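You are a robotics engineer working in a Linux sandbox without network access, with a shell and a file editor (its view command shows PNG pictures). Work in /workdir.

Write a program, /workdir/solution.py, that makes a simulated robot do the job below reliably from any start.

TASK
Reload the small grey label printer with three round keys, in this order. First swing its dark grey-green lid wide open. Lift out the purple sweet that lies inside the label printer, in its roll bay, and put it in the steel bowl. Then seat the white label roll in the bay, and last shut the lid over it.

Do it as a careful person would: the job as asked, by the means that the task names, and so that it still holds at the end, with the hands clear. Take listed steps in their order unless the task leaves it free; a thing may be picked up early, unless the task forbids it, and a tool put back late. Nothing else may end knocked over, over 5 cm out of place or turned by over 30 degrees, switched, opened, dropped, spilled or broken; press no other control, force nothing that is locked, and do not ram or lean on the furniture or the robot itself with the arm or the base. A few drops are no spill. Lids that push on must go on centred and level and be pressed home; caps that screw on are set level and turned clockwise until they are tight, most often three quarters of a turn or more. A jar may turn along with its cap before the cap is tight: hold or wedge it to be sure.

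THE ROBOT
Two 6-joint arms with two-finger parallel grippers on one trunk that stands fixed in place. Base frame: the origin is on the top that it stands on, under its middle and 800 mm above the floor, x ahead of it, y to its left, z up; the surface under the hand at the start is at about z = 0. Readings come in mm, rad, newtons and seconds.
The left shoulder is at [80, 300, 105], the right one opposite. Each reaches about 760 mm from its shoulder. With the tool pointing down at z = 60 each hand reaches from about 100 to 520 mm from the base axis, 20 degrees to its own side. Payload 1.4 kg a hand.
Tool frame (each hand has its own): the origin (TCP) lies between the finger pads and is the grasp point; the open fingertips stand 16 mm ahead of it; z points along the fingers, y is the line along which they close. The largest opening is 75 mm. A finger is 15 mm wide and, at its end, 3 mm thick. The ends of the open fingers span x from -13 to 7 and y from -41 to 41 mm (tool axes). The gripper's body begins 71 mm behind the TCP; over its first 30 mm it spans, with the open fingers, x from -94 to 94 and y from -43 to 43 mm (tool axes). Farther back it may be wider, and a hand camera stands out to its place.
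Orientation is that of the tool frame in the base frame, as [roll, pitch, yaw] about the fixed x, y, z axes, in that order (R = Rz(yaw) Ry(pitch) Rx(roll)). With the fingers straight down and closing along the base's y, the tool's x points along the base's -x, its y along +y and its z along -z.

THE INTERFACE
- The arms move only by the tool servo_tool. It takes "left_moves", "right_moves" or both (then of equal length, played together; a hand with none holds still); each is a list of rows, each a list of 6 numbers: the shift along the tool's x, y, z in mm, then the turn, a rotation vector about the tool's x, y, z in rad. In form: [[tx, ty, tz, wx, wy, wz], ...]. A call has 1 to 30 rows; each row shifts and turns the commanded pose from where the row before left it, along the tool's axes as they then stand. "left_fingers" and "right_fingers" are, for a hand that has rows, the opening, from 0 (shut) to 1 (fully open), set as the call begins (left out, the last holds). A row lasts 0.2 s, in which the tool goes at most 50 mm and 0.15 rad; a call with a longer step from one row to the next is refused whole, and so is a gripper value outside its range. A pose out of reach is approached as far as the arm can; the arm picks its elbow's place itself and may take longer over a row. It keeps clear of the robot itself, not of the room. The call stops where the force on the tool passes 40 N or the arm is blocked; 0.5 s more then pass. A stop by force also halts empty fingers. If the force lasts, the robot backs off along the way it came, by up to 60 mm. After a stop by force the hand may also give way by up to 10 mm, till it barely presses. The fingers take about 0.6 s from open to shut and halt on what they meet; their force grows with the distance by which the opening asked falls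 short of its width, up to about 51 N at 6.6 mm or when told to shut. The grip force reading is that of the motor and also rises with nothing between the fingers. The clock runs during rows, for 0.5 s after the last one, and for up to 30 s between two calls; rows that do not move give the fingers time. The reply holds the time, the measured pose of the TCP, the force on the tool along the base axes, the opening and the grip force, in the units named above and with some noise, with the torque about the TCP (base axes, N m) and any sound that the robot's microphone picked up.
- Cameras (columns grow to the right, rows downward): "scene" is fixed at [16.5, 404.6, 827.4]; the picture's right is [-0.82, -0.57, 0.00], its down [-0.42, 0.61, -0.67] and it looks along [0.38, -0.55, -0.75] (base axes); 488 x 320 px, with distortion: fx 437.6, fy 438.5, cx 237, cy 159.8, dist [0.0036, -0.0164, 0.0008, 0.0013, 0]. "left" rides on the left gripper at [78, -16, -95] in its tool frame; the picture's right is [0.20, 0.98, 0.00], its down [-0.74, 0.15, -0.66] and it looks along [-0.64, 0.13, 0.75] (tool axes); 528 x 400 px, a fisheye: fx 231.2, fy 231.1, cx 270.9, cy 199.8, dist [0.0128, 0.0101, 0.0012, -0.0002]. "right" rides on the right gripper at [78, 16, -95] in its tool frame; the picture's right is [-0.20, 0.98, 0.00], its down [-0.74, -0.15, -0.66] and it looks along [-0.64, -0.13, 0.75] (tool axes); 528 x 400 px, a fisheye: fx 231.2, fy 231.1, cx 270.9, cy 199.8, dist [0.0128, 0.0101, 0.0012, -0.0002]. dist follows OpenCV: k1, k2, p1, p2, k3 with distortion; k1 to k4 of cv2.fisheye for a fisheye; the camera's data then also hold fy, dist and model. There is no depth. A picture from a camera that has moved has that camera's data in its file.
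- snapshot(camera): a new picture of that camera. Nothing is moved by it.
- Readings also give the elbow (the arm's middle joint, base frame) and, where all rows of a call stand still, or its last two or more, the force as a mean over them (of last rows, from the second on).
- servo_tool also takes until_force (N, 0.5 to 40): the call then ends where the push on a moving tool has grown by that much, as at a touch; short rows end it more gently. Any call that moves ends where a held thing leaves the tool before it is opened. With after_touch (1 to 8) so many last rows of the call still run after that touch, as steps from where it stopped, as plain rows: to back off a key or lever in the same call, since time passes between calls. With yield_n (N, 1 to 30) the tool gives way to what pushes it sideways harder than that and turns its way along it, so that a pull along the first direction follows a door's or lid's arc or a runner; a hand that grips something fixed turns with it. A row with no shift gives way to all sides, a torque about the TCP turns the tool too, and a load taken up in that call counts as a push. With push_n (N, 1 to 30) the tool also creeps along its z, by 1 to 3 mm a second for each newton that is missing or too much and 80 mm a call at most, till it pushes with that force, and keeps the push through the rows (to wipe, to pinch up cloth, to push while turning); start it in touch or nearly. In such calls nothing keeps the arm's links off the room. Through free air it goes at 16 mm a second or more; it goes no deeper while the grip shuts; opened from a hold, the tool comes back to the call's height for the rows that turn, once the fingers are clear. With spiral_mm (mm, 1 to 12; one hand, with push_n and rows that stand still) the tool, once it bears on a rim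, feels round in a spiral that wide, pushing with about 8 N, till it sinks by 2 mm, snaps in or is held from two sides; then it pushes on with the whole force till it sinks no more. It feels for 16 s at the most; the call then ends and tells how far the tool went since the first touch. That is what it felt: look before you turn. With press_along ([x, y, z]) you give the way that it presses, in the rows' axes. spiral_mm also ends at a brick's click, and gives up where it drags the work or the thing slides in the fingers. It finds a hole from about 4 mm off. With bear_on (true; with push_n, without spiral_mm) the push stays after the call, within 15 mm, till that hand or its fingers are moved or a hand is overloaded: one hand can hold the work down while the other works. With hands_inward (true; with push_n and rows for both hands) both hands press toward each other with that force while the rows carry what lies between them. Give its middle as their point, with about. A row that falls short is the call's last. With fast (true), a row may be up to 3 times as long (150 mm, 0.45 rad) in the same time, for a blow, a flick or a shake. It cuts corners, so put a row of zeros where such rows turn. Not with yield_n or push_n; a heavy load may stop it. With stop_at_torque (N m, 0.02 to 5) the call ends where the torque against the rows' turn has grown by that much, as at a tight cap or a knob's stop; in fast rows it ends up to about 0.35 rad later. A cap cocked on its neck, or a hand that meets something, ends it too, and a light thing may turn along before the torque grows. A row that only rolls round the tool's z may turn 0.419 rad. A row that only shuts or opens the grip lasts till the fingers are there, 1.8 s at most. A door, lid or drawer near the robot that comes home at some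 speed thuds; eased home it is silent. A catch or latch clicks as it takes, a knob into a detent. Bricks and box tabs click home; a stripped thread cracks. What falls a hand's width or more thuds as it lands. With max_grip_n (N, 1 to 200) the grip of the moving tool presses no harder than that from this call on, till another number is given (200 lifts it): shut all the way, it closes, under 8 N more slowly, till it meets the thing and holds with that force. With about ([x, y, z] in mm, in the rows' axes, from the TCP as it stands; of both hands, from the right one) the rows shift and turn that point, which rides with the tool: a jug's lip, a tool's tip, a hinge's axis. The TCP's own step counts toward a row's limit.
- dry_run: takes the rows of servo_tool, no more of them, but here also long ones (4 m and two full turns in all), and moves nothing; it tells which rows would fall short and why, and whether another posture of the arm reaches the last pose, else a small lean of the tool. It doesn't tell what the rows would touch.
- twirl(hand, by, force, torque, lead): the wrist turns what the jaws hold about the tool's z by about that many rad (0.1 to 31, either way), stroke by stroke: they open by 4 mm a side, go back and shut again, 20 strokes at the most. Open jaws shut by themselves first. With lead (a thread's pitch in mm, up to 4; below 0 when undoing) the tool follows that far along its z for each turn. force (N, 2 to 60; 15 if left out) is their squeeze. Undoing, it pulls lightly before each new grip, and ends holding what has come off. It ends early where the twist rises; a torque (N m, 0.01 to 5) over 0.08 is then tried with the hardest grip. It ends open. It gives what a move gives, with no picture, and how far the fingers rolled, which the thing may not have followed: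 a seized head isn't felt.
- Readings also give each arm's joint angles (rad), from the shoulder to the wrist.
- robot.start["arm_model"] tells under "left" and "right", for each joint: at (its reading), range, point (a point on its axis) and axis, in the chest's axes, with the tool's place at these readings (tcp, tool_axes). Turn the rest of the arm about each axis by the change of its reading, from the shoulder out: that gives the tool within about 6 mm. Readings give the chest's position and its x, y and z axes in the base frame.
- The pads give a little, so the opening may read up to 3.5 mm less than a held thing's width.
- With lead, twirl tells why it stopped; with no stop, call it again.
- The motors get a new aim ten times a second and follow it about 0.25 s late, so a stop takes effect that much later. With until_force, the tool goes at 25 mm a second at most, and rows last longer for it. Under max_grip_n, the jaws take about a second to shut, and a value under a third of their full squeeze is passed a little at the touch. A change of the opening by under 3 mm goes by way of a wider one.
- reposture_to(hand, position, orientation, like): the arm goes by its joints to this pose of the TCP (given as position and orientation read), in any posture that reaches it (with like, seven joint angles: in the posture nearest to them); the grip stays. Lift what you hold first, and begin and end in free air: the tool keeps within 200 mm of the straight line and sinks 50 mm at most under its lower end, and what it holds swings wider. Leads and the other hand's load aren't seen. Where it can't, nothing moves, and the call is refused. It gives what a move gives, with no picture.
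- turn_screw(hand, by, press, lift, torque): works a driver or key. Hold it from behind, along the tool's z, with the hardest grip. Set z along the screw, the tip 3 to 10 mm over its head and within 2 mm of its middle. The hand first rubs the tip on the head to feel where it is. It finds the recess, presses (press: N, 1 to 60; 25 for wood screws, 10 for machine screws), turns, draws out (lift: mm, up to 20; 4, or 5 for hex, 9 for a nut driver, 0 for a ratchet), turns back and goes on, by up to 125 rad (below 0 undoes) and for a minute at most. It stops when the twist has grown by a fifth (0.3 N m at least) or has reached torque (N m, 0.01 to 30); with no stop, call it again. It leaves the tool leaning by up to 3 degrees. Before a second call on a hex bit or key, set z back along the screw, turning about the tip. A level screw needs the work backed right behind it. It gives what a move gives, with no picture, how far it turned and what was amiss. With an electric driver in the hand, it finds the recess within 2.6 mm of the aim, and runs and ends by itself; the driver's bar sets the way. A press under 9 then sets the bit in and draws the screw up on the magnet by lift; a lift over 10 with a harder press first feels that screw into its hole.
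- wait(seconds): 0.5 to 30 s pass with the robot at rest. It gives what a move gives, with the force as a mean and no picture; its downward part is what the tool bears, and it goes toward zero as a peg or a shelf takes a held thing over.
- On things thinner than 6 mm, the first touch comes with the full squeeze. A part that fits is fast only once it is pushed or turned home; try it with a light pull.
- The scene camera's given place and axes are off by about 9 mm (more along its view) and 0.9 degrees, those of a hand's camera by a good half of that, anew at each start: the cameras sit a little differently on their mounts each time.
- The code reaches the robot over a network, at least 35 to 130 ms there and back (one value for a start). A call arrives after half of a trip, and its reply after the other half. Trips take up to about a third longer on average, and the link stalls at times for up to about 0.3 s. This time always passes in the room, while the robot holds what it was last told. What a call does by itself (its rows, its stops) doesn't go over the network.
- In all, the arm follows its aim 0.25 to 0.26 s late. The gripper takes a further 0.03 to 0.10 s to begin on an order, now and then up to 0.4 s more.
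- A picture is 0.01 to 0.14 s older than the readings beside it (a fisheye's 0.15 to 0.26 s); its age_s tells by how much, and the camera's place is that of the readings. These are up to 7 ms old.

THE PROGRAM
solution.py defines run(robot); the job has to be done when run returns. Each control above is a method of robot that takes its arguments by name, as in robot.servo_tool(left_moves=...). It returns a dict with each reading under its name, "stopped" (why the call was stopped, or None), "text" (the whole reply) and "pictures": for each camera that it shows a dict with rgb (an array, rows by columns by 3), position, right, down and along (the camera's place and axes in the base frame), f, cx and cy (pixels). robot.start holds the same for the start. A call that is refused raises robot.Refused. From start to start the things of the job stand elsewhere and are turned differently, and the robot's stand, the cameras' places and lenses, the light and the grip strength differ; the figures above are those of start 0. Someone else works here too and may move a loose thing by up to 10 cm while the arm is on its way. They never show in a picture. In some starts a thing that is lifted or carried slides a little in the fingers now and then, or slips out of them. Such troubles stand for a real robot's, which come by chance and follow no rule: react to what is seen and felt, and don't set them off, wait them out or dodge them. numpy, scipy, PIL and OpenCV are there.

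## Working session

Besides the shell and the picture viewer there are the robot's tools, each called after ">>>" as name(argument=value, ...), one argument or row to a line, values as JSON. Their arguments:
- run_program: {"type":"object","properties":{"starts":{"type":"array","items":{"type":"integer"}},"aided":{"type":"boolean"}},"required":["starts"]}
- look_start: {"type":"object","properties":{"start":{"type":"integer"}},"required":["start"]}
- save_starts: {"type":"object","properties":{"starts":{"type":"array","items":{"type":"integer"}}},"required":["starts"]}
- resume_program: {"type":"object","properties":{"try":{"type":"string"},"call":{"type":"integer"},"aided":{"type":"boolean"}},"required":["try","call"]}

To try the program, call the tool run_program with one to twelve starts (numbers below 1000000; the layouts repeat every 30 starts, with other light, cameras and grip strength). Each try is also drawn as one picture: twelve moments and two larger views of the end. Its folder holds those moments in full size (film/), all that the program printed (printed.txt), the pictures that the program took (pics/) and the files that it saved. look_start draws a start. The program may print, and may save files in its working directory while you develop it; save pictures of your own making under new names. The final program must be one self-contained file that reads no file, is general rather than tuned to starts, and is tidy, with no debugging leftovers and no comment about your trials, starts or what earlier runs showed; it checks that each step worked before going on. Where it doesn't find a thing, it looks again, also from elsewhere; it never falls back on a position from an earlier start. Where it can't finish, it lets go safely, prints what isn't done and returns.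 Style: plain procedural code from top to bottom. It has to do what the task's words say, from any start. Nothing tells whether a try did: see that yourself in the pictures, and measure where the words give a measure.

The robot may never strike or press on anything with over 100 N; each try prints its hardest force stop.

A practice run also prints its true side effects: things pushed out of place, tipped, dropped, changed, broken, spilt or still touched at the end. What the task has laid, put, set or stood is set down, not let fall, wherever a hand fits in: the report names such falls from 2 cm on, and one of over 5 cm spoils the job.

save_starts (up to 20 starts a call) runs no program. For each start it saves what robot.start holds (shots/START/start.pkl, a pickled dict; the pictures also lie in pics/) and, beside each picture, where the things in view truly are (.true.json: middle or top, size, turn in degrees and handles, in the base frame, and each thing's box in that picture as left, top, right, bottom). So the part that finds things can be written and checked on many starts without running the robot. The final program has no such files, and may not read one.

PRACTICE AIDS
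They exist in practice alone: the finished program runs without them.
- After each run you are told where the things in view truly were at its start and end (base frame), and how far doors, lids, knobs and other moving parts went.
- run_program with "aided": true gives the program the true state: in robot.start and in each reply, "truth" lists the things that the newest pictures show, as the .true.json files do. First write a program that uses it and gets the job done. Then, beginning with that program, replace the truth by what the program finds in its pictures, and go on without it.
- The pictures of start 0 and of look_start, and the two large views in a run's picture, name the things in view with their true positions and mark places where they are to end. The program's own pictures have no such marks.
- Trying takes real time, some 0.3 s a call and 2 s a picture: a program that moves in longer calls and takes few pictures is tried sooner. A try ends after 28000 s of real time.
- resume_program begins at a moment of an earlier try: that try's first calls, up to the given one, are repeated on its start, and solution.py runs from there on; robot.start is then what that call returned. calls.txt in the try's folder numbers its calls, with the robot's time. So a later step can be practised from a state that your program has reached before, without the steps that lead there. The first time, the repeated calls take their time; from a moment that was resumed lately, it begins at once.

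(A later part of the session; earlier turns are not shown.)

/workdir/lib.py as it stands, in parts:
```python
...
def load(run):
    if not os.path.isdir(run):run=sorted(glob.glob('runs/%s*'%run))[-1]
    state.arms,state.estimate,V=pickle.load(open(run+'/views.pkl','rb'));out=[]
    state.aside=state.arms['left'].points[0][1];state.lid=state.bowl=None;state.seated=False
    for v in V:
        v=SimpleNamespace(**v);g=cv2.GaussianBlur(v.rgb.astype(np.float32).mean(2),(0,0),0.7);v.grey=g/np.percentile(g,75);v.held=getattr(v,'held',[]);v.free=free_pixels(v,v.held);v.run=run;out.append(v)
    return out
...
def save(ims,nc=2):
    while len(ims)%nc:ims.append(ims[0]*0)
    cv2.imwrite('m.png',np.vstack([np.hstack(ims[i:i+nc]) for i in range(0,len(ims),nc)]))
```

View /workdir/m.png

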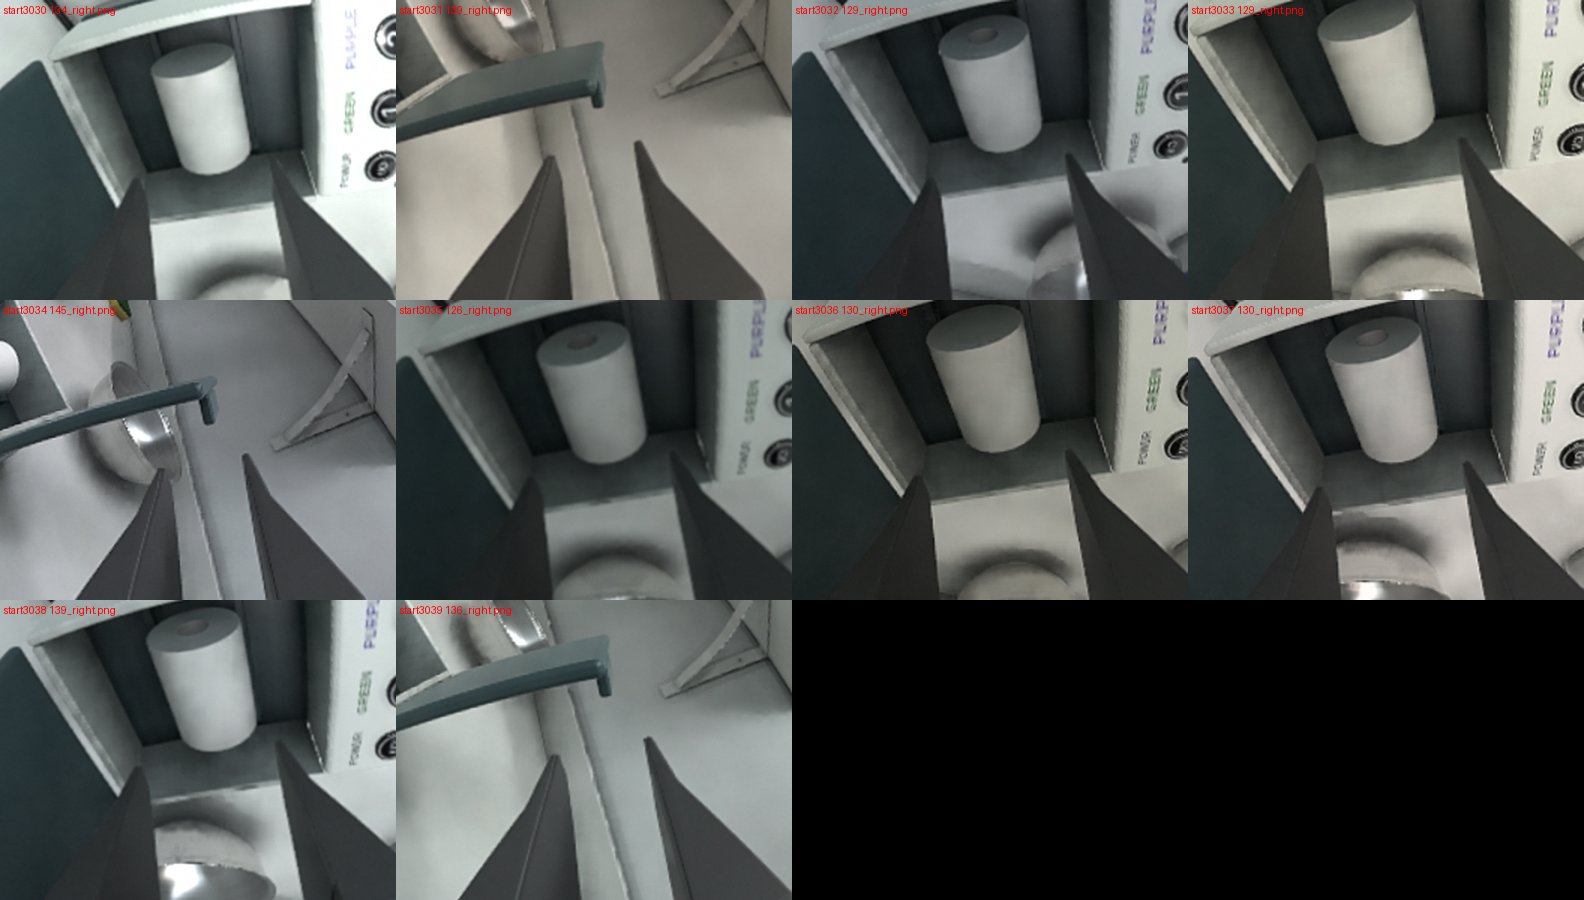

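>>> run_program(
  starts=[3040,3041,3042,3043,3044,3045,3047,3048,3052,3054,3059,3079],
)

```text
start 3040: the program ran to its end; ended at 256 s after 130 calls; force stops 0; side effects: none; picture: runs/041_start3040/film.png
truly, at the start (base frame, mm): lid of the label printer middle [306.0, -22.0, 92.0], turned to -0.0 degrees (shut 0.0, open 105.0); steel mixing bowl middle [546.0, 269.0, 40.0], turned 177.0 degrees; label roll middle [241.0, -216.0, 21.0], turned -126.0 degrees; label printer cord middle [363.0, -221.0, 9.0]; purple tub lid middle [370.0, 430.0, 64.0], turned -90.0 degrees; label printer plug middle [518.0, -248.0, 21.0], turned -129.0 degrees; tub with the purple lid middle [370.0, 430.0, 33.0], turned -90.0 degrees; green tub lid middle [230.0, 430.0, 64.0], turned -90.0 degrees; shop scale middle [370.0, -530.0, 210.0], turned -90.0 degrees; tub with the green lid middle [230.0, 430.0, 33.0], turned -90.0 degrees; power key of the label printer middle [258.0, 68.0, 89.0], slid to -0.0 (shut 0.0, open 2.0); green sweets key of the label printer middle [234.0, 39.0, 89.0], slid to -0.0 (shut 0.0, open 2.0); sweet scoop middle [300.0, 565.0, 21.0], turned 2.0 degrees; label printer middle [267.0, 11.0, 44.0], turned -130.0 degrees; purple sweets key of the label printer middle [210.0, 9.0, 89.0], slid to -0.0 (shut 0.0, open 2.0); tub with the white lid middle [606.0, 320.0, 463.0], turned -90.0 degrees
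truly, at the end (base frame, mm): lid of the label printer middle [306.0, -22.0, 92.0], turned to -0.0 degrees (shut 0.0, open 105.0); purple sweet middle [541.0, 270.0, 10.0], turned -92.0 degrees; steel mixing bowl middle [546.0, 269.0, 40.0], turned 177.0 degrees; roll bay of the label printer top [305.0, -21.0, 39.0], turned -130.0 degrees; purple tub lid middle [370.0, 430.0, 64.0], turned -90.0 degrees; label printer cord middle [363.0, -221.0, 9.0]; green tub lid middle [230.0, 430.0, 64.0], turned -90.0 degrees; tub with the purple lid middle [370.0, 430.0, 33.0], turned -90.0 degrees; label printer plug middle [518.0, -248.0, 21.0], turned -129.0 degrees; shop scale middle [370.0, -530.0, 210.0], turned -90.0 degrees; purple sweets key of the label printer middle [210.0, 9.0, 89.0], slid to -0.0 (shut 0.0, open 2.0); label printer middle [268.0, 11.0, 44.0], turned -130.0 degrees; sweet scoop middle [300.0, 565.0, 21.0], turned 2.0 degrees; tub with the white lid middle [606.0, 320.0, 463.0], turned -90.0 degrees; ink pad middle [606.0, 475.0, 438.0], turned -90.0 degrees; white tub lid middle [606.0, 320.0, 494.0], turned -90.0 degrees
truly, parts that move: lid of the label printer turns from 0 (shut) to 105 (open) degrees: -0 at the start, -0 to 103.3 on the way, -0 at the end; power key of the label printer slides from 0 (shut) to 2 (open) mm: -0 at the start, -0 to -0 on the way, -0 at the end; green sweets key of the label printer slides from 0 (shut) to 2 (open) mm: -0 at the start, -0 to -0 on the way, -0 at the end; purple sweets key of the label printer slides from 0 (shut) to 2 (open) mm: -0 at the start, -0 to -0 on the way, -0 at the end; shop scale tare button slides from 0 (shut) to 2 (open) mm: -0 at the start, -0 to -0 on the way, -0 at the end
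Done: the sweet is in the bowl, the roll is seated and the lid is shut.

start 3041: the program ran to its end; ended at 333 s after 228 calls; force stops 0; side effects: none; picture: runs/041_start3041/film.png
truly, at the start (base frame, mm): lid of the label printer middle [306.0, -22.0, 92.0], turned to -0.0 degrees (shut 0.0, open 105.0); steel mixing bowl middle [578.0, 203.0, 40.0], turned -149.0 degrees; label roll middle [136.0, -190.0, 21.0], turned -64.0 degrees; label printer cord middle [363.0, -221.0, 9.0]; purple tub lid middle [370.0, 430.0, 64.0], turned -90.0 degrees; label printer plug middle [518.0, -248.0, 21.0], turned -129.0 degrees; tub with the purple lid middle [370.0, 430.0, 33.0], turned -90.0 degrees; green tub lid middle [230.0, 430.0, 64.0], turned -90.0 degrees; shop scale middle [370.0, -530.0, 210.0], turned -90.0 degrees; tub with the green lid middle [230.0, 430.0, 33.0], turned -90.0 degrees; power key of the label printer middle [258.0, 68.0, 89.0], slid to -0.0 (shut 0.0, open 2.0); green sweets key of the label printer middle [234.0, 39.0, 89.0], slid to -0.0 (shut 0.0, open 2.0); sweet scoop middle [300.0, 565.0, 21.0], turned 2.0 degrees; label printer middle [267.0, 11.0, 44.0], turned -130.0 degrees; purple sweets key of the label printer middle [210.0, 9.0, 89.0], slid to -0.0 (shut 0.0, open 2.0); tongs middle [326.0, 690.0, 15.0], turned 0.0 degrees
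truly, at the end (base frame, mm): lid of the label printer middle [306.0, -22.0, 92.0], turned to -0.0 degrees (shut 0.0, open 105.0); purple sweet middle [575.0, 209.0, 10.0], turned -91.0 degrees; steel mixing bowl middle [578.0, 203.0, 40.0], turned -149.0 degrees; roll bay of the label printer top [305.0, -21.0, 39.0], turned -130.0 degrees; label printer cord middle [363.0, -221.0, 9.0]; purple tub lid middle [370.0, 430.0, 64.0], turned -90.0 degrees; green tub lid middle [230.0, 430.0, 64.0], turned -90.0 degrees; tub with the purple lid middle [370.0, 430.0, 33.0], turned -90.0 degrees; tub with the green lid middle [230.0, 430.0, 33.0], turned -90.0 degrees; power key of the label printer middle [259.0, 68.0, 89.0], slid to -0.0 (shut 0.0, open 2.0); label printer plug middle [518.0, -248.0, 21.0], turned -129.0 degrees; shop scale middle [370.0, -530.0, 210.0], turned -90.0 degrees; green sweets key of the label printer middle [234.0, 39.0, 89.0], slid to -0.0 (shut 0.0, open 2.0); purple sweets key of the label printer middle [210.0, 9.0, 89.0], slid to -0.0 (shut 0.0, open 2.0); label printer middle [267.0, 11.0, 44.0], turned -130.0 degrees; sweet scoop middle [300.0, 565.0, 21.0], turned 2.0 degrees
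truly, parts that move: lid of the label printer turns from 0 (shut) to 105 (open) degrees: -0 at the start, -0 to 102.9 on the way, -0 at the end; power key of the label printer slides from 0 (shut) to 2 (open) mm: -0 at the start, -0 to -0 on the way, -0 at the end; green sweets key of the label printer slides from 0 (shut) to 2 (open) mm: -0 at the start, -0 to -0 on the way, -0 at the end; purple sweets key of the label printer slides from 0 (shut) to 2 (open) mm: -0 at the start, -0 to -0 on the way, -0 at the end; shop scale tare button slides from 0 (shut) to 2 (open) mm: -0 at the start, -0 to -0 on the way, -0 at the end
Done: the sweet is in the bowl, the roll is seated and the lid is shut.

start 3042: the program ran to its end; ended at 248 s after 135 calls; force stops 0; side effects: none; picture: runs/041_start3042/film.png
truly, at the start (base frame, mm): lid of the label printer middle [306.0, 28.0, 92.0], turned to -0.0 degrees (shut 0.0, open 105.0); steel mixing bowl middle [509.0, 197.0, 40.0], turned 1.0 degrees; label roll middle [185.0, -202.0, 21.0], turned -3.0 degrees; label printer cord middle [363.0, -171.0, 9.0]; label printer plug middle [518.0, -198.0, 21.0], turned -129.0 degrees; shop scale middle [370.0, -480.0, 210.0], turned -90.0 degrees; purple tub lid middle [370.0, 480.0, 64.0], turned -90.0 degrees; tub with the purple lid middle [370.0, 480.0, 33.0], turned -90.0 degrees; power key of the label printer middle [258.0, 118.0, 89.0], slid to -0.0 (shut 0.0, open 2.0); green tub lid middle [230.0, 480.0, 64.0], turned -90.0 degrees; green sweets key of the label printer middle [234.0, 89.0, 89.0], slid to -0.0 (shut 0.0, open 2.0); tub with the green lid middle [230.0, 480.0, 33.0], turned -90.0 degrees; label printer middle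 [267.0, 61.0, 44.0], turned -130.0 degrees; purple sweets key of the label printer middle [210.0, 59.0, 89.0], slid to -0.0 (shut 0.0, open 2.0); sweet scoop middle [300.0, 615.0, 21.0], turned 2.0 degrees
truly, at the end (base frame, mm): lid of the label printer middle [306.0, 28.0, 92.0], turned to -0.0 degrees (shut 0.0, open 105.0); purple sweet middle [576.0, 190.0, 10.0], turned -118.0 degrees; steel mixing bowl middle [578.0, 184.0, 40.0], turned 2.0 degrees; roll bay of the label printer top [305.0, 29.0, 39.0], turned -130.0 degrees; power key of the label printer middle [259.0, 118.0, 89.0], slid to -0.0 (shut 0.0, open 2.0); label printer cord middle [363.0, -171.0, 9.0]; shop scale middle [370.0, -480.0, 210.0], turned -90.0 degrees; purple tub lid middle [370.0, 480.0, 64.0], turned -90.0 degrees; green sweets key of the label printer middle [234.0, 89.0, 89.0], slid to -0.0 (shut 0.0, open 2.0); green tub lid middle [230.0, 480.0, 64.0], turned -90.0 degrees; tub with the purple lid middle [370.0, 480.0, 33.0], turned -90.0 degrees; label printer plug middle [518.0, -198.0, 21.0], turned -129.0 degrees; purple sweets key of the label printer middle [210.0, 59.0, 89.0], slid to -0.0 (shut 0.0, open 2.0); tub with the green lid middle [230.0, 480.0, 33.0], turned -90.0 degrees; label printer middle [267.0, 61.0, 44.0], turned -130.0 degrees; shop scale tare button middle [226.0, -540.0, 64.0], slid to -0.0 (shut 0.0, open 2.0)
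truly, parts that move: lid of the label printer turns from 0 (shut) to 105 (open) degrees: -0 at the start, -0 to 102.7 on the way, -0 at the end; power key of the label printer slides from 0 (shut) to 2 (open) mm: -0 at the start, -0 to -0 on the way, -0 at the end; green sweets key of the label printer slides from 0 (shut) to 2 (open) mm: -0 at the start, -0 to -0 on the way, -0 at the end; purple sweets key of the label printer slides from 0 (shut) to 2 (open) mm: -0 at the start, -0 to -0 on the way, -0 at the end; shop scale tare button slides from 0 (shut) to 2 (open) mm: -0 at the start, -0 to -0 on the way, -0 at the end
Done: the sweet is in the bowl, the roll is seated and the lid is shut.

start 3043: the program ran to its end; ended at 340 s after 162 calls; force stops 0; side effects: none; picture: runs/041_start3043/film.png
truly, at the start (base frame, mm): lid of the label printer middle [306.0, -22.0, 92.0], turned to -0.0 degrees (shut 0.0, open 105.0); steel mixing bowl middle [567.0, 232.0, 40.0], turned -18.0 degrees; label roll middle [137.0, -159.0, 21.0], turned -39.0 degrees; label printer cord middle [363.0, -221.0, 9.0]; purple tub lid middle [370.0, 430.0, 64.0], turned -90.0 degrees; label printer plug middle [518.0, -248.0, 21.0], turned -129.0 degrees; tub with the purple lid middle [370.0, 430.0, 33.0], turned -90.0 degrees; green tub lid middle [230.0, 430.0, 64.0], turned -90.0 degrees; tub with the green lid middle [230.0, 430.0, 33.0], turned -90.0 degrees; shop scale middle [370.0, -530.0, 210.0], turned -90.0 degrees; power key of the label printer middle [258.0, 68.0, 89.0], slid to -0.0 (shut 0.0, open 2.0); green sweets key of the label printer middle [234.0, 39.0, 89.0], slid to -0.0 (shut 0.0, open 2.0); sweet scoop middle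 [300.0, 565.0, 21.0], turned 2.0 degrees; label printer middle [267.0, 11.0, 44.0], turned -130.0 degrees; purple sweets key of the label printer middle [210.0, 9.0, 89.0], slid to -0.0 (shut 0.0, open 2.0); tongs middle [326.0, 690.0, 15.0], turned 0.0 degrees
truly, at the end (base frame, mm): lid of the label printer middle [306.0, -22.0, 92.0], turned to -0.0 degrees (shut 0.0, open 105.0); purple sweet middle [563.0, 234.0, 10.0], turned -90.0 degrees; steel mixing bowl middle [567.0, 232.0, 40.0], turned -18.0 degrees; roll bay of the label printer top [305.0, -20.0, 39.0], turned -130.0 degrees; purple tub lid middle [370.0, 430.0, 64.0], turned -90.0 degrees; label printer cord middle [362.0, -221.0, 9.0]; green tub lid middle [230.0, 430.0, 64.0], turned -90.0 degrees; tub with the purple lid middle [370.0, 430.0, 33.0], turned -90.0 degrees; tub with the green lid middle [230.0, 430.0, 33.0], turned -90.0 degrees; power key of the label printer middle [259.0, 68.0, 89.0], slid to -0.0 (shut 0.0, open 2.0); label printer plug middle [518.0, -248.0, 21.0], turned -129.0 degrees; shop scale middle [370.0, -530.0, 210.0], turned -90.0 degrees; green sweets key of the label printer middle [235.0, 39.0, 89.0], slid to -0.0 (shut 0.0, open 2.0); purple sweets key of the label printer middle [210.0, 10.0, 89.0], slid to -0.0 (shut 0.0, open 2.0); label printer middle [268.0, 11.0, 44.0], turned -130.0 degrees; sweet scoop middle [300.0, 565.0, 21.0], turned 2.0 degrees
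truly, parts that move: lid of the label printer turns from 0 (shut) to 105 (open) degrees: -0 at the start, -0 to 105 on the way, -0 at the end; power key of the label printer slides from 0 (shut) to 2 (open) mm: -0 at the start, -0 to -0 on the way, -0 at the end; green sweets key of the label printer slides from 0 (shut) to 2 (open) mm: -0 at the start, -0 to -0 on the way, -0 at the end; purple sweets key of the label printer slides from 0 (shut) to 2 (open) mm: -0 at the start, -0 to -0 on the way, -0 at the end; shop scale tare button slides from 0 (shut) to 2 (open) mm: -0 at the start, -0 to -0 on the way, -0 at the end
Done: the sweet is in the bowl, the roll is seated and the lid is shut.

start 3044: the program ran to its end; ended at 311 s after 155 calls; force stops 0; side effects: none; picture: runs/041_start3044/film.png
truly, at the start (base frame, mm): lid of the label printer middle [306.0, -22.0, 92.0], turned to -0.0 degrees (shut 0.0, open 105.0); steel mixing bowl middle [427.0, 256.0, 40.0], turned 4.0 degrees; label roll middle [311.0, -209.0, 21.0], turned -54.0 degrees; label printer cord middle [365.0, -219.0, 36.0]; purple tub lid middle [370.0, 430.0, 64.0], turned -90.0 degrees; label printer plug middle [518.0, -248.0, 21.0], turned -129.0 degrees; tub with the purple lid middle [370.0, 430.0, 33.0], turned -90.0 degrees; green tub lid middle [230.0, 430.0, 64.0], turned -90.0 degrees; tub with the green lid middle [230.0, 430.0, 33.0], turned -90.0 degrees; shop scale middle [370.0, -530.0, 210.0], turned -90.0 degrees; power key of the label printer middle [258.0, 68.0, 89.0], slid to -0.0 (shut 0.0, open 2.0); green sweets key of the label printer middle [234.0, 39.0, 89.0], slid to -0.0 (shut 0.0, open 2.0); sweet scoop middle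 [300.0, 565.0, 21.0], turned 2.0 degrees; label printer middle [267.0, 11.0, 44.0], turned -130.0 degrees; purple sweets key of the label printer middle [210.0, 9.0, 89.0], slid to -0.0 (shut 0.0, open 2.0); tongs middle [326.0, 690.0, 15.0], turned 0.0 degrees
truly, at the end (base frame, mm): lid of the label printer middle [306.0, -22.0, 92.0], turned to -0.0 degrees (shut 0.0, open 105.0); purple sweet middle [419.0, 261.0, 10.0], turned -95.0 degrees; steel mixing bowl middle [427.0, 256.0, 40.0], turned 4.0 degrees; roll bay of the label printer top [305.0, -21.0, 39.0], turned -130.0 degrees; label printer cord middle [361.0, -222.0, 16.0]; purple tub lid middle [370.0, 430.0, 64.0], turned -90.0 degrees; green tub lid middle [230.0, 430.0, 64.0], turned -90.0 degrees; tub with the purple lid middle [370.0, 430.0, 33.0], turned -90.0 degrees; tub with the green lid middle [230.0, 430.0, 33.0], turned -90.0 degrees; power key of the label printer middle [259.0, 68.0, 89.0], slid to -0.0 (shut 0.0, open 2.0); label printer plug middle [513.0, -244.0, 20.0], turned -127.0 degrees; shop scale middle [370.0, -530.0, 210.0], turned -90.0 degrees; green sweets key of the label printer middle [234.0, 39.0, 89.0], slid to -0.0 (shut 0.0, open 2.0); purple sweets key of the label printer middle [210.0, 9.0, 89.0], slid to -0.0 (shut 0.0, open 2.0); label printer middle [268.0, 11.0, 44.0], turned -130.0 degrees; sweet scoop middle [300.0, 565.0, 21.0], turned 2.0 degrees
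truly, parts that move: lid of the label printer turns from 0 (shut) to 105 (open) degrees: -0 at the start, -0 to 103.5 on the way, -0 at the end; power key of the label printer slides from 0 (shut) to 2 (open) mm: -0 at the start, -0 to -0 on the way, -0 at the end; green sweets key of the label printer slides from 0 (shut) to 2 (open) mm: -0 at the start, -0 to -0 on the way, -0 at the end; purple sweets key of the label printer slides from 0 (shut) to 2 (open) mm: -0 at the start, -0 to -0 on the way, -0 at the end; shop scale tare button slides from 0 (shut) to 2 (open) mm: -0 at the start, -0 to -0 on the way, -0 at the end
Done: the sweet is in the bowl, the roll is seated and the lid is shut.

start 3045: the program ran to its end; ended at 284 s after 148 calls; force stops 0; side effects: none; picture: runs/041_start3045/film.png
truly, at the start (base frame, mm): lid of the label printer middle [306.0, -22.0, 92.0], turned to -0.0 degrees (shut 0.0, open 105.0); steel mixing bowl middle [562.0, 164.0, 40.0], turned -131.0 degrees; label roll middle [296.0, -187.0, 21.0], turned 49.0 degrees; label printer cord middle [362.0, -216.0, 37.0]; purple tub lid middle [370.0, 430.0, 64.0], turned -90.0 degrees; label printer plug middle [518.0, -247.0, 21.0], turned -129.0 degrees; tub with the purple lid middle [370.0, 430.0, 33.0], turned -90.0 degrees; green tub lid middle [230.0, 430.0, 64.0], turned -90.0 degrees; shop scale middle [370.0, -530.0, 210.0], turned -90.0 degrees; tub with the green lid middle [230.0, 430.0, 33.0], turned -90.0 degrees; power key of the label printer middle [258.0, 68.0, 89.0], slid to -0.0 (shut 0.0, open 2.0); green sweets key of the label printer middle [234.0, 39.0, 89.0], slid to -0.0 (shut 0.0, open 2.0); sweet scoop middle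 [300.0, 565.0, 21.0], turned 2.0 degrees; label printer middle [267.0, 11.0, 44.0], turned -130.0 degrees; shop scale tare button middle [226.0, -590.0, 64.0], slid to -0.0 (shut 0.0, open 2.0); purple sweets key of the label printer middle [210.0, 9.0, 89.0], slid to -0.0 (shut 0.0, open 2.0)
truly, at the end (base frame, mm): lid of the label printer middle [306.0, -22.0, 92.0], turned to -0.0 degrees (shut 0.0, open 105.0); purple sweet middle [565.0, 166.0, 10.0], turned -93.0 degrees; steel mixing bowl middle [562.0, 164.0, 40.0], turned -131.0 degrees; roll bay of the label printer top [305.0, -21.0, 39.0], turned -130.0 degrees; label printer cord middle [377.0, -213.0, 22.0]; purple tub lid middle [370.0, 430.0, 64.0], turned -90.0 degrees; green tub lid middle [230.0, 430.0, 64.0], turned -90.0 degrees; tub with the purple lid middle [370.0, 430.0, 33.0], turned -90.0 degrees; tub with the green lid middle [230.0, 430.0, 33.0], turned -90.0 degrees; power key of the label printer middle [259.0, 68.0, 89.0], slid to -0.0 (shut 0.0, open 2.0); label printer plug middle [543.0, -239.0, 21.0], turned -128.0 degrees; shop scale middle [370.0, -530.0, 210.0], turned -90.0 degrees; green sweets key of the label printer middle [234.0, 39.0, 89.0], slid to -0.0 (shut 0.0, open 2.0); purple sweets key of the label printer middle [210.0, 9.0, 89.0], slid to -0.0 (shut 0.0, open 2.0); label printer middle [268.0, 11.0, 44.0], turned -130.0 degrees; sweet scoop middle [300.0, 565.0, 21.0], turned 2.0 degrees
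truly, parts that move: lid of the label printer turns from 0 (shut) to 105 (open) degrees: -0 at the start, -0 to 103.3 on the way, -0 at the end; power key of the label printer slides from 0 (shut) to 2 (open) mm: -0 at the start, -0 to -0 on the way, -0 at the end; green sweets key of the label printer slides from 0 (shut) to 2 (open) mm: -0 at the start, -0 to -0 on the way, -0 at the end; shop scale tare button slides from 0 (shut) to 2 (open) mm: -0 at the start, -0 to -0 on the way, -0 at the end; purple sweets key of the label printer slides from 0 (shut) to 2 (open) mm: -0 at the start, -0 to -0 on the way, -0 at the end
Done: the sweet is in the bowl, the roll is seated and the lid is shut.

start 3047: the program ran to its end; ended at 234 s after 123 calls; force stops 0; side effects: none; picture: runs/041_start3047/film.png
truly, at the start (base frame, mm): lid of the label printer middle [306.0, 28.0, 92.0], turned to -0.0 degrees (shut 0.0, open 105.0); steel mixing bowl middle [531.0, 270.0, 40.0], turned 154.0 degrees; label roll middle [285.0, -224.0, 21.0], turned 4.0 degrees; label printer cord middle [372.0, -176.0, 10.0]; label printer plug middle [518.0, -198.0, 21.0], turned -129.0 degrees; shop scale middle [370.0, -480.0, 210.0], turned -90.0 degrees; purple tub lid middle [370.0, 480.0, 64.0], turned -90.0 degrees; tub with the purple lid middle [370.0, 480.0, 33.0], turned -90.0 degrees; power key of the label printer middle [258.0, 118.0, 89.0], slid to -0.0 (shut 0.0, open 2.0); green tub lid middle [230.0, 480.0, 64.0], turned -90.0 degrees; tub with the green lid middle [230.0, 480.0, 33.0], turned -90.0 degrees; green sweets key of the label printer middle [234.0, 89.0, 89.0], slid to -0.0 (shut 0.0, open 2.0); label printer middle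 [267.0, 61.0, 44.0], turned -130.0 degrees; purple sweets key of the label printer middle [210.0, 59.0, 89.0], slid to -0.0 (shut 0.0, open 2.0); sweet scoop middle [300.0, 615.0, 21.0], turned 2.0 degrees; tub with the white lid middle [606.0, 370.0, 463.0], turned -90.0 degrees
truly, at the end (base frame, mm): lid of the label printer middle [306.0, 28.0, 92.0], turned to -0.0 degrees (shut 0.0, open 105.0); purple sweet middle [520.0, 271.0, 10.0], turned -93.0 degrees; steel mixing bowl middle [531.0, 270.0, 40.0], turned 154.0 degrees; roll bay of the label printer top [305.0, 29.0, 39.0], turned -130.0 degrees; power key of the label printer middle [259.0, 118.0, 89.0], slid to -0.0 (shut 0.0, open 2.0); label printer cord middle [373.0, -176.0, 10.0]; shop scale middle [370.0, -480.0, 210.0], turned -90.0 degrees; purple tub lid middle [370.0, 480.0, 64.0], turned -90.0 degrees; green sweets key of the label printer middle [234.0, 88.0, 89.0], slid to -0.0 (shut 0.0, open 2.0); green tub lid middle [230.0, 480.0, 64.0], turned -90.0 degrees; tub with the purple lid middle [370.0, 480.0, 33.0], turned -90.0 degrees; label printer plug middle [518.0, -198.0, 21.0], turned -129.0 degrees; purple sweets key of the label printer middle [210.0, 59.0, 89.0], slid to -0.0 (shut 0.0, open 2.0); tub with the green lid middle [230.0, 480.0, 33.0], turned -90.0 degrees; label printer middle [267.0, 61.0, 44.0], turned -130.0 degrees; sweet scoop middle [300.0, 615.0, 21.0], turned 2.0 degrees
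truly, parts that move: lid of the label printer turns from 0 (shut) to 105 (open) degrees: -0 at the start, -0 to 102.5 on the way, -0 at the end; power key of the label printer slides from 0 (shut) to 2 (open) mm: -0 at the start, -0 to -0 on the way, -0 at the end; green sweets key of the label printer slides from 0 (shut) to 2 (open) mm: -0 at the start, -0 to -0 on the way, -0 at the end; purple sweets key of the label printer slides from 0 (shut) to 2 (open) mm: -0 at the start, -0 to -0 on the way, -0 at the end; shop scale tare button slides from 0 (shut) to 2 (open) mm: -0 at the start, -0 to -0 on the way, -0 at the end
Done: the sweet is in the bowl, the roll is seated and the lid is shut.

start 3048: the program ran to its end; ended at 289 s after 149 calls; force stops 0; side effects: none; picture: runs/041_start3048/film.png
truly, at the start (base frame, mm): lid of the label printer middle [306.0, 28.0, 92.0], turned to -0.0 degrees (shut 0.0, open 105.0); steel mixing bowl middle [526.0, 263.0, 40.0], turned -105.0 degrees; label roll middle [317.0, -184.0, 21.0], turned 40.0 degrees; label printer cord middle [362.0, -170.0, 30.0]; label printer plug middle [518.0, -198.0, 21.0], turned -129.0 degrees; shop scale middle [370.0, -480.0, 210.0], turned -90.0 degrees; purple tub lid middle [370.0, 480.0, 64.0], turned -90.0 degrees; tub with the purple lid middle [370.0, 480.0, 33.0], turned -90.0 degrees; power key of the label printer middle [258.0, 118.0, 89.0], slid to -0.0 (shut 0.0, open 2.0); green tub lid middle [230.0, 480.0, 64.0], turned -90.0 degrees; green sweets key of the label printer middle [234.0, 89.0, 89.0], slid to -0.0 (shut 0.0, open 2.0); tub with the green lid middle [230.0, 480.0, 33.0], turned -90.0 degrees; label printer middle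 [267.0, 61.0, 44.0], turned -130.0 degrees; purple sweets key of the label printer middle [210.0, 59.0, 89.0], slid to -0.0 (shut 0.0, open 2.0); sweet scoop middle [300.0, 615.0, 21.0], turned 2.0 degrees; tub with the white lid middle [606.0, 370.0, 463.0], turned -90.0 degrees
truly, at the end (base frame, mm): lid of the label printer middle [306.0, 28.0, 92.0], turned to -0.0 degrees (shut 0.0, open 105.0); purple sweet middle [567.0, 238.0, 10.0], turned -86.0 degrees; steel mixing bowl middle [570.0, 238.0, 40.0], turned -105.0 degrees; roll bay of the label printer top [305.0, 29.0, 39.0], turned -130.0 degrees; power key of the label printer middle [259.0, 118.0, 89.0], slid to -0.0 (shut 0.0, open 2.0); label printer cord middle [359.0, -171.0, 11.0]; shop scale middle [370.0, -480.0, 210.0], turned -90.0 degrees; green sweets key of the label printer middle [234.0, 89.0, 89.0], slid to -0.0 (shut 0.0, open 2.0); green tub lid middle [230.0, 480.0, 64.0], turned -90.0 degrees; label printer plug middle [514.0, -196.0, 20.0], turned -127.0 degrees; tub with the purple lid middle [370.0, 480.0, 33.0], turned -90.0 degrees; purple sweets key of the label printer middle [210.0, 59.0, 89.0], slid to -0.0 (shut 0.0, open 2.0); tub with the green lid middle [230.0, 480.0, 33.0], turned -90.0 degrees; label printer middle [267.0, 61.0, 44.0], turned -130.0 degrees; shop scale tare button middle [226.0, -540.0, 64.0], slid to -0.0 (shut 0.0, open 2.0); sweet scoop middle [300.0, 615.0, 21.0], turned 2.0 degrees
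truly, parts that move: lid of the label printer turns from 0 (shut) to 105 (open) degrees: -0 at the start, -0 to 103.3 on the way, -0 at the end; power key of the label printer slides from 0 (shut) to 2 (open) mm: -0 at the start, -0 to -0 on the way, -0 at the end; green sweets key of the label printer slides from 0 (shut) to 2 (open) mm: -0 at the start, -0 to -0 on the way, -0 at the end; purple sweets key of the label printer slides from 0 (shut) to 2 (open) mm: -0 at the start, -0 to -0 on the way, -0 at the end; shop scale tare button slides from 0 (shut) to 2 (open) mm: -0 at the start, -0 to -0 on the way, -0 at the end
Done: the sweet is in the bowl, the roll is seated and the lid is shut.

start 3052: the program ran to its end; ended at 259 s after 159 calls; force stops 0; side effects: none; picture: runs/041_start3052/film.png
truly, at the start (base frame, mm): lid of the label printer middle [306.0, -22.0, 92.0], turned to -0.0 degrees (shut 0.0, open 105.0); steel mixing bowl middle [546.0, 231.0, 40.0], turned 155.0 degrees; label roll middle [65.0, -133.0, 21.0], turned -89.0 degrees; label printer cord middle [363.0, -221.0, 9.0]; purple tub lid middle [370.0, 430.0, 64.0], turned -90.0 degrees; label printer plug middle [518.0, -248.0, 21.0], turned -129.0 degrees; tub with the purple lid middle [370.0, 430.0, 33.0], turned -90.0 degrees; green tub lid middle [230.0, 430.0, 64.0], turned -90.0 degrees; tub with the green lid middle [230.0, 430.0, 33.0], turned -90.0 degrees; shop scale middle [370.0, -530.0, 210.0], turned -90.0 degrees; green sweets key of the label printer middle [234.0, 39.0, 89.0], slid to -0.0 (shut 0.0, open 2.0); sweet scoop middle [300.0, 565.0, 21.0], turned 2.0 degrees; label printer middle [267.0, 11.0, 44.0], turned -130.0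 degrees; purple sweets key of the label printer middle [210.0, 9.0, 89.0], slid to -0.0 (shut 0.0, open 2.0); tongs middle [326.0, 690.0, 15.0], turned 0.0 degrees; shop scale cord middle [647.0, -655.0, 30.0]
truly, at the end (base frame, mm): lid of the label printer middle [306.0, -22.0, 92.0], turned to -0.0 degrees (shut 0.0, open 105.0); purple sweet middle [532.0, 232.0, 10.0], turned -99.0 degrees; steel mixing bowl middle [546.0, 231.0, 40.0], turned 155.0 degrees; roll bay of the label printer top [305.0, -21.0, 39.0], turned -130.0 degrees; purple tub lid middle [370.0, 430.0, 64.0], turned -90.0 degrees; label printer cord middle [363.0, -221.0, 9.0]; tub with the purple lid middle [370.0, 430.0, 33.0], turned -90.0 degrees; power key of the label printer middle [259.0, 68.0, 89.0], slid to -0.0 (shut 0.0, open 2.0); label printer plug middle [518.0, -248.0, 21.0], turned -129.0 degrees; shop scale middle [370.0, -530.0, 210.0], turned -90.0 degrees; label printer middle [267.0, 11.0, 44.0], turned -130.0 degrees; glass storage jar middle [606.0, 140.0, 512.0], turned -90.0 degrees
truly, parts that move: lid of the label printer turns from 0 (shut) to 105 (open) degrees: -0 at the start, -0 to 102.9 on the way, -0 at the end; green sweets key of the label printer slides from 0 (shut) to 2 (open) mm: -0 at the start, -0 to -0 on the way, -0 at the end; purple sweets key of the label printer slides from 0 (shut) to 2 (open) mm: -0 at the start, -0 to -0 on the way, -0 at the end; power key of the label printer slides from 0 (shut) to 2 (open) mm: -0 at the start, -0 to -0 on the way, -0 at the end; shop scale tare button slides from 0 (shut) to 2 (open) mm: -0 at the start, -0 to -0 on the way, -0 at the end
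Done: the sweet is in the bowl, the roll is seated and the lid is shut.

start 3054: the program ran to its end; ended at 231 s after 121 calls; force stops 0; side effects: none; picture: runs/041_start3054/film.png
truly, at the start (base frame, mm): lid of the label printer middle [306.0, -22.0, 92.0], turned to -0.0 degrees (shut 0.0, open 105.0); steel mixing bowl middle [516.0, 119.0, 40.0], turned -4.0 degrees; label roll middle [212.0, -194.0, 21.0], turned -105.0 degrees; label printer cord middle [363.0, -221.0, 9.0]; purple tub lid middle [370.0, 430.0, 64.0], turned -90.0 degrees; label printer plug middle [518.0, -248.0, 21.0], turned -129.0 degrees; tub with the purple lid middle [370.0, 430.0, 33.0], turned -90.0 degrees; green tub lid middle [230.0, 430.0, 64.0], turned -90.0 degrees; tub with the green lid middle [230.0, 430.0, 33.0], turned -90.0 degrees; shop scale middle [370.0, -530.0, 210.0], turned -90.0 degrees; power key of the label printer middle [258.0, 68.0, 89.0], slid to -0.0 (shut 0.0, open 2.0); green sweets key of the label printer middle [234.0, 39.0, 89.0], slid to -0.0 (shut 0.0, open 2.0); sweet scoop middle [300.0, 565.0, 21.0], turned 2.0 degrees; label printer middle [267.0, 11.0, 44.0], turned -130.0 degrees; purple sweets key of the label printer middle [210.0, 9.0, 89.0], slid to -0.0 (shut 0.0, open 2.0); tub with the white lid middle [606.0, 320.0, 463.0], turned -90.0 degrees
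truly, at the end (base frame, mm): lid of the label printer middle [306.0, -22.0, 92.0], turned to -0.0 degrees (shut 0.0, open 105.0); purple sweet middle [504.0, 123.0, 10.0], turned -113.0 degrees; steel mixing bowl middle [516.0, 119.0, 40.0], turned -4.0 degrees; roll bay of the label printer top [305.0, -21.0, 39.0], turned -130.0 degrees; label printer cord middle [363.0, -221.0, 9.0]; green tub lid middle [230.0, 430.0, 64.0], turned -90.0 degrees; tub with the green lid middle [230.0, 430.0, 33.0], turned -90.0 degrees; power key of the label printer middle [259.0, 68.0, 89.0], slid to -0.0 (shut 0.0, open 2.0); label printer plug middle [518.0, -248.0, 21.0], turned -129.0 degrees; shop scale middle [370.0, -530.0, 210.0], turned -90.0 degrees; green sweets key of the label printer middle [234.0, 39.0, 89.0], slid to -0.0 (shut 0.0, open 2.0); purple sweets key of the label printer middle [210.0, 9.0, 89.0], slid to -0.0 (shut 0.0, open 2.0); label printer middle [267.0, 11.0, 44.0], turned -130.0 degrees; sweet scoop middle [300.0, 565.0, 21.0], turned 2.0 degrees; tub with the white lid middle [606.0, 320.0, 463.0], turned -90.0 degrees; white tub lid middle [606.0, 320.0, 494.0], turned -90.0 degrees
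truly, parts that move: lid of the label printer turns from 0 (shut) to 105 (open) degrees: -0 at the start, -0 to 103 on the way, -0 at the end; power key of the label printer slides from 0 (shut) to 2 (open) mm: -0 at the start, -0 to -0 on the way, -0 at the end; green sweets key of the label printer slides from 0 (shut) to 2 (open) mm: -0 at the start, -0 to -0 on the way, -0 at the end; purple sweets key of the label printer slides from 0 (shut) to 2 (open) mm: -0 at the start, -0 to -0 on the way, -0 at the end; shop scale tare button slides from 0 (shut) to 2 (open) mm: -0 at the start, -0 to -0 on the way, -0 at the end
Done: the sweet is in the bowl, the roll is seated and the lid is shut.

start 3059: the program ran to its end; ended at 298 s after 150 calls; force stops 0; side effects: none; picture: runs/041_start3059/film.png
truly, at the start (base frame, mm): lid of the label printer middle [306.0, 28.0, 92.0], turned to -0.0 degrees (shut 0.0, open 105.0); steel mixing bowl middle [440.0, 250.0, 40.0], turned -90.0 degrees; label roll middle [309.0, -120.0, 21.0], turned 164.0 degrees; label printer cord middle [361.0, -166.0, 34.0]; label printer plug middle [517.0, -197.0, 21.0], turned -129.0 degrees; shop scale middle [370.0, -480.0, 210.0], turned -90.0 degrees; purple tub lid middle [370.0, 480.0, 64.0], turned -90.0 degrees; tub with the purple lid middle [370.0, 480.0, 33.0], turned -90.0 degrees; green tub lid middle [230.0, 480.0, 64.0], turned -90.0 degrees; green sweets key of the label printer middle [234.0, 89.0, 89.0], slid to -0.0 (shut 0.0, open 2.0); tub with the green lid middle [230.0, 480.0, 33.0], turned -90.0 degrees; label printer middle [267.0, 61.0, 44.0], turned -130.0 degrees; purple sweets key of the label printer middle [210.0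, 59.0, 89.0], slid to -0.0 (shut 0.0, open 2.0); sweet scoop middle [300.0, 615.0, 21.0], turned 2.0 degrees; tub with the white lid middle [606.0, 370.0, 463.0], turned -90.0 degrees; glass storage jar middle [606.0, 190.0, 512.0], turned -90.0 degrees
truly, at the end (base frame, mm): lid of the label printer middle [307.0, 28.0, 92.0], turned to -0.0 degrees (shut 0.0, open 105.0); purple sweet middle [432.0, 251.0, 10.0], turned -97.0 degrees; steel mixing bowl middle [440.0, 250.0, 40.0], turned -90.0 degrees; label printer cord middle [363.0, -170.0, 21.0]; shop scale middle [370.0, -480.0, 210.0], turned -90.0 degrees; purple tub lid middle [370.0, 480.0, 64.0], turned -90.0 degrees; green sweets key of the label printer middle [234.0, 88.0, 89.0], slid to -0.0 (shut 0.0, open 2.0); green tub lid middle [230.0, 480.0, 64.0], turned -90.0 degrees; tub with the purple lid middle [370.0, 480.0, 33.0], turned -90.0 degrees; label printer plug middle [522.0, -199.0, 20.0], turned -127.0 degrees; purple sweets key of the label printer middle [210.0, 59.0, 89.0], slid to -0.0 (shut 0.0, open 2.0); tub with the green lid middle [230.0, 480.0, 33.0], turned -90.0 degrees; label printer middle [268.0, 61.0, 44.0], turned -130.0 degrees; tub with the white lid middle [606.0, 370.0, 463.0], turned -90.0 degrees; glass storage jar middle [606.0, 190.0, 512.0], turned -90.0 degrees
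truly, parts that move: lid of the label printer turns from 0 (shut) to 105 (open) degrees: -0 at the start, -0 to 102.5 on the way, -0 at the end; green sweets key of the label printer slides from 0 (shut) to 2 (open) mm: -0 at the start, -0 to -0 on the way, -0 at the end; purple sweets key of the label printer slides from 0 (shut) to 2 (open) mm: -0 at the start, -0 to -0 on the way, -0 at the end; power key of the label printer slides from 0 (shut) to 2 (open) mm: -0 at the start, -0 to -0 on the way, -0 at the end; shop scale tare button slides from 0 (shut) to 2 (open) mm: -0 at the start, -0 to -0 on the way, -0 at the end
Done: the sweet is in the bowl, the roll is seated and the lid is shut.

start 3079: the program ran to its end; ended at 244 s after 124 calls; force stops 0; side effects: none; picture: runs/041_start3079/film.png
truly, at the start (base frame, mm): lid of the label printer middle [306.0, -122.0, 92.0], turned to -0.0 degrees (shut 0.0, open 105.0); steel mixing bowl middle [561.0, 90.0, 40.0], turned 170.0 degrees; label roll middle [218.0, -353.0, 21.0], turned 46.0 degrees; roll bay of the label printer top [305.0, -121.0, 39.0], turned -130.0 degrees; purple tub lid middle [370.0, 330.0, 64.0], turned -90.0 degrees; label printer cord middle [363.0, -321.0, 9.0]; label printer plug middle [518.0, -348.0, 21.0], turned -129.0 degrees; green tub lid middle [230.0, 330.0, 64.0], turned -90.0 degrees; tub with the green lid middle [230.0, 330.0, 33.0], turned -90.0 degrees; sweet scoop middle [300.0, 465.0, 21.0], turned 2.0 degrees; label printer middle [267.0, -89.0, 44.0], turned -130.0 degrees; purple sweets key of the label printer middle [210.0, -91.0, 89.0], slid to -0.0 (shut 0.0, open 2.0); green sweets key of the label printer middle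 [234.0, -61.0, 89.0], slid to -0.0 (shut 0.0, open 2.0); power key of the label printer middle [258.0, -32.0, 89.0], slid to -0.0 (shut 0.0, open 2.0); tongs middle [326.0, 590.0, 15.0], turned 0.0 degrees; shop scale middle [370.0, -630.0, 210.0], turned -90.0 degrees
truly, at the end (base frame, mm): lid of the label printer middle [306.0, -123.0, 92.0], turned to -0.0 degrees (shut 0.0, open 105.0); purple sweet middle [554.0, 92.0, 10.0], turned -107.0 degrees; steel mixing bowl middle [561.0, 90.0, 40.0], turned 170.0 degrees; roll bay of the label printer top [305.0, -121.0, 39.0], turned -130.0 degrees; purple tub lid middle [370.0, 330.0, 64.0], turned -90.0 degrees; green tub lid middle [230.0, 330.0, 64.0], turned -90.0 degrees; label printer cord middle [362.0, -322.0, 9.0]; purple sweets key of the label printer middle [210.0, -91.0, 89.0], slid to -0.0 (shut 0.0, open 2.0); label printer middle [268.0, -90.0, 44.0], turned -130.0 degrees; label printer plug middle [518.0, -348.0, 21.0], turned -129.0 degrees; green sweets key of the label printer middle [235.0, -62.0, 89.0], slid to -0.0 (shut 0.0, open 2.0); power key of the label printer middle [259.0, -33.0, 89.0], slid to -0.0 (shut 0.0, open 2.0); ink pad middle [606.0, 375.0, 438.0], turned -90.0 degrees; shop scale middle [370.0, -630.0, 210.0], turned -90.0 degrees; tub with the white lid middle [606.0, 220.0, 463.0], turned -90.0 degrees; white tub lid middle [606.0, 220.0, 494.0], turned -90.0 degrees
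truly, parts that move: lid of the label printer turns from 0 (shut) to 105 (open) degrees: -0 at the start, -0 to 103.5 on the way, -0 at the end; purple sweets key of the label printer slides from 0 (shut) to 2 (open) mm: -0 at the start, -0 to -0 on the way, -0 at the end; green sweets key of the label printer slides from 0 (shut) to 2 (open) mm: -0 at the start, -0 to -0 on the way, -0 at the end; power key of the label printer slides from 0 (shut) to 2 (open) mm: -0 at the start, -0 to -0 on the way, -0 at the end; shop scale tare button slides from 0 (shut) to 2 (open) mm: -0 at the start, -0 to -0 on the way, -0 at the end
Done: the sweet is in the bowl, the roll is seated and the lid is shut.
```

```bash
cd /workdir; cat > seat2.py <<'E'
import sys,glob,json,numpy as np
from PIL import Image,ImageDraw
ds=[d for p in sys.argv[1:] for d in sorted(glob.glob('runs/'+p+'*'))]
W,H=396,300;nc=4
M=Image.new('RGB',(W*nc,H*((len(ds)+nc-1)//nc)))
for i,d in enumerate(ds):
    pick=None
    for f in sorted(glob.glob(d+'/pics/*.png')):
        if 'scene' in f:continue
        j=json.load(open(f[:-4]+'.json'));p=np.array(j['position']);a=np.array(j['along'])
        if p[2]<215 and a[2]<-0.25 and -330<p[1]<100 and p[0]<300:pick=f
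    im=Image.open(pick).convert('RGB').crop((102,20,102+330,270)).resize((W,H),Image.LANCZOS)
    ImageDraw.Draw(im).text((4,4),d.split('_')[-1]+' '+pick.split('/')[-1],fill=(255,0,0))
    M.paste(im,((i%nc)*W,(i//nc)*H))
M.save('m.png')
E
for f in $(ls runs/040_start3031/pics/*right.json | tail -7); do python3 -c "
import json,sys;j=json.load(open('$f'));print('$f'[-14:],[round(x) for x in j['position']],[round(x,2) for x in j['along']])"; done; for s in 3041 3043; do echo $s; awk '{print $4}' runs/041_start$s/calls.txt | uniq -c | awk '$1>3' | head; ls runs/041_start$s/pics/*.png | xargs -n1 basename | tr '\n' ' '; echo; done
```

```text
117_right.json [206, -148, 167] [0.76, 0.6, -0.24]
121_right.json [198, -158, 139] [0.78, 0.63, 0.04]
124_right.json [207, -145, 165] [0.76, 0.61, -0.22]
133_right.json [209, -144, 167] [0.76, 0.62, -0.21]
139_right.json [228, -249, 226] [0.92, 0.29, -0.26]
144_right.json [164, -135, 258] [0.7, 0.54, -0.46]
163_right.json [165, -134, 257] [0.7, 0.54, -0.46]
3041
     10 servo_tool
      5 servo_tool
      5 servo_tool
     64 dry_run
      6 servo_tool
      6 servo_tool
     10 servo_tool
000_left.png 000_right.png 000_scene.png 008_left.png 011_left.png 015_left.png 019_left.png 022_left.png 026_left.png 032_right.png 036_right.png 040_right.png 045_right.png 060_right.png 067_left.png 073_left.png 083_left.png 090_left.png 095_left.png 098_left.png 102_left.png 105_left.png 109_left.png 115_right.png 118_right.png 123_right.png 128_right.png 131_right.png 135_right.png 139_right.png 142_right.png 146_right.png 215_right.png 225_right.png 229_right.png 236_right.png 242_right.png 257_right.png 
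3043
     10 servo_tool
      6 servo_tool
      5 servo_tool
      5 servo_tool
      5 servo_tool
      5 servo_tool
      9 servo_tool
000_left.png 000_right.png 000_scene.png 008_left.png 011_left.png 015_left.png 019_left.png 022_left.png 026_left.png 032_right.png 036_right.png 040_right.png 045_right.png 060_right.png 066_right.png 072_left.png 077_left.png 088_left.png 095_left.png 101_right.png 105_right.png 110_right.png 115_right.png 118_right.png 122_right.png 127_right.png 140_right.png 143_right.png 147_right.png 152_right.png 161_right.png 165_right.png 172_right.png 178_right.png 191_right.png 
```

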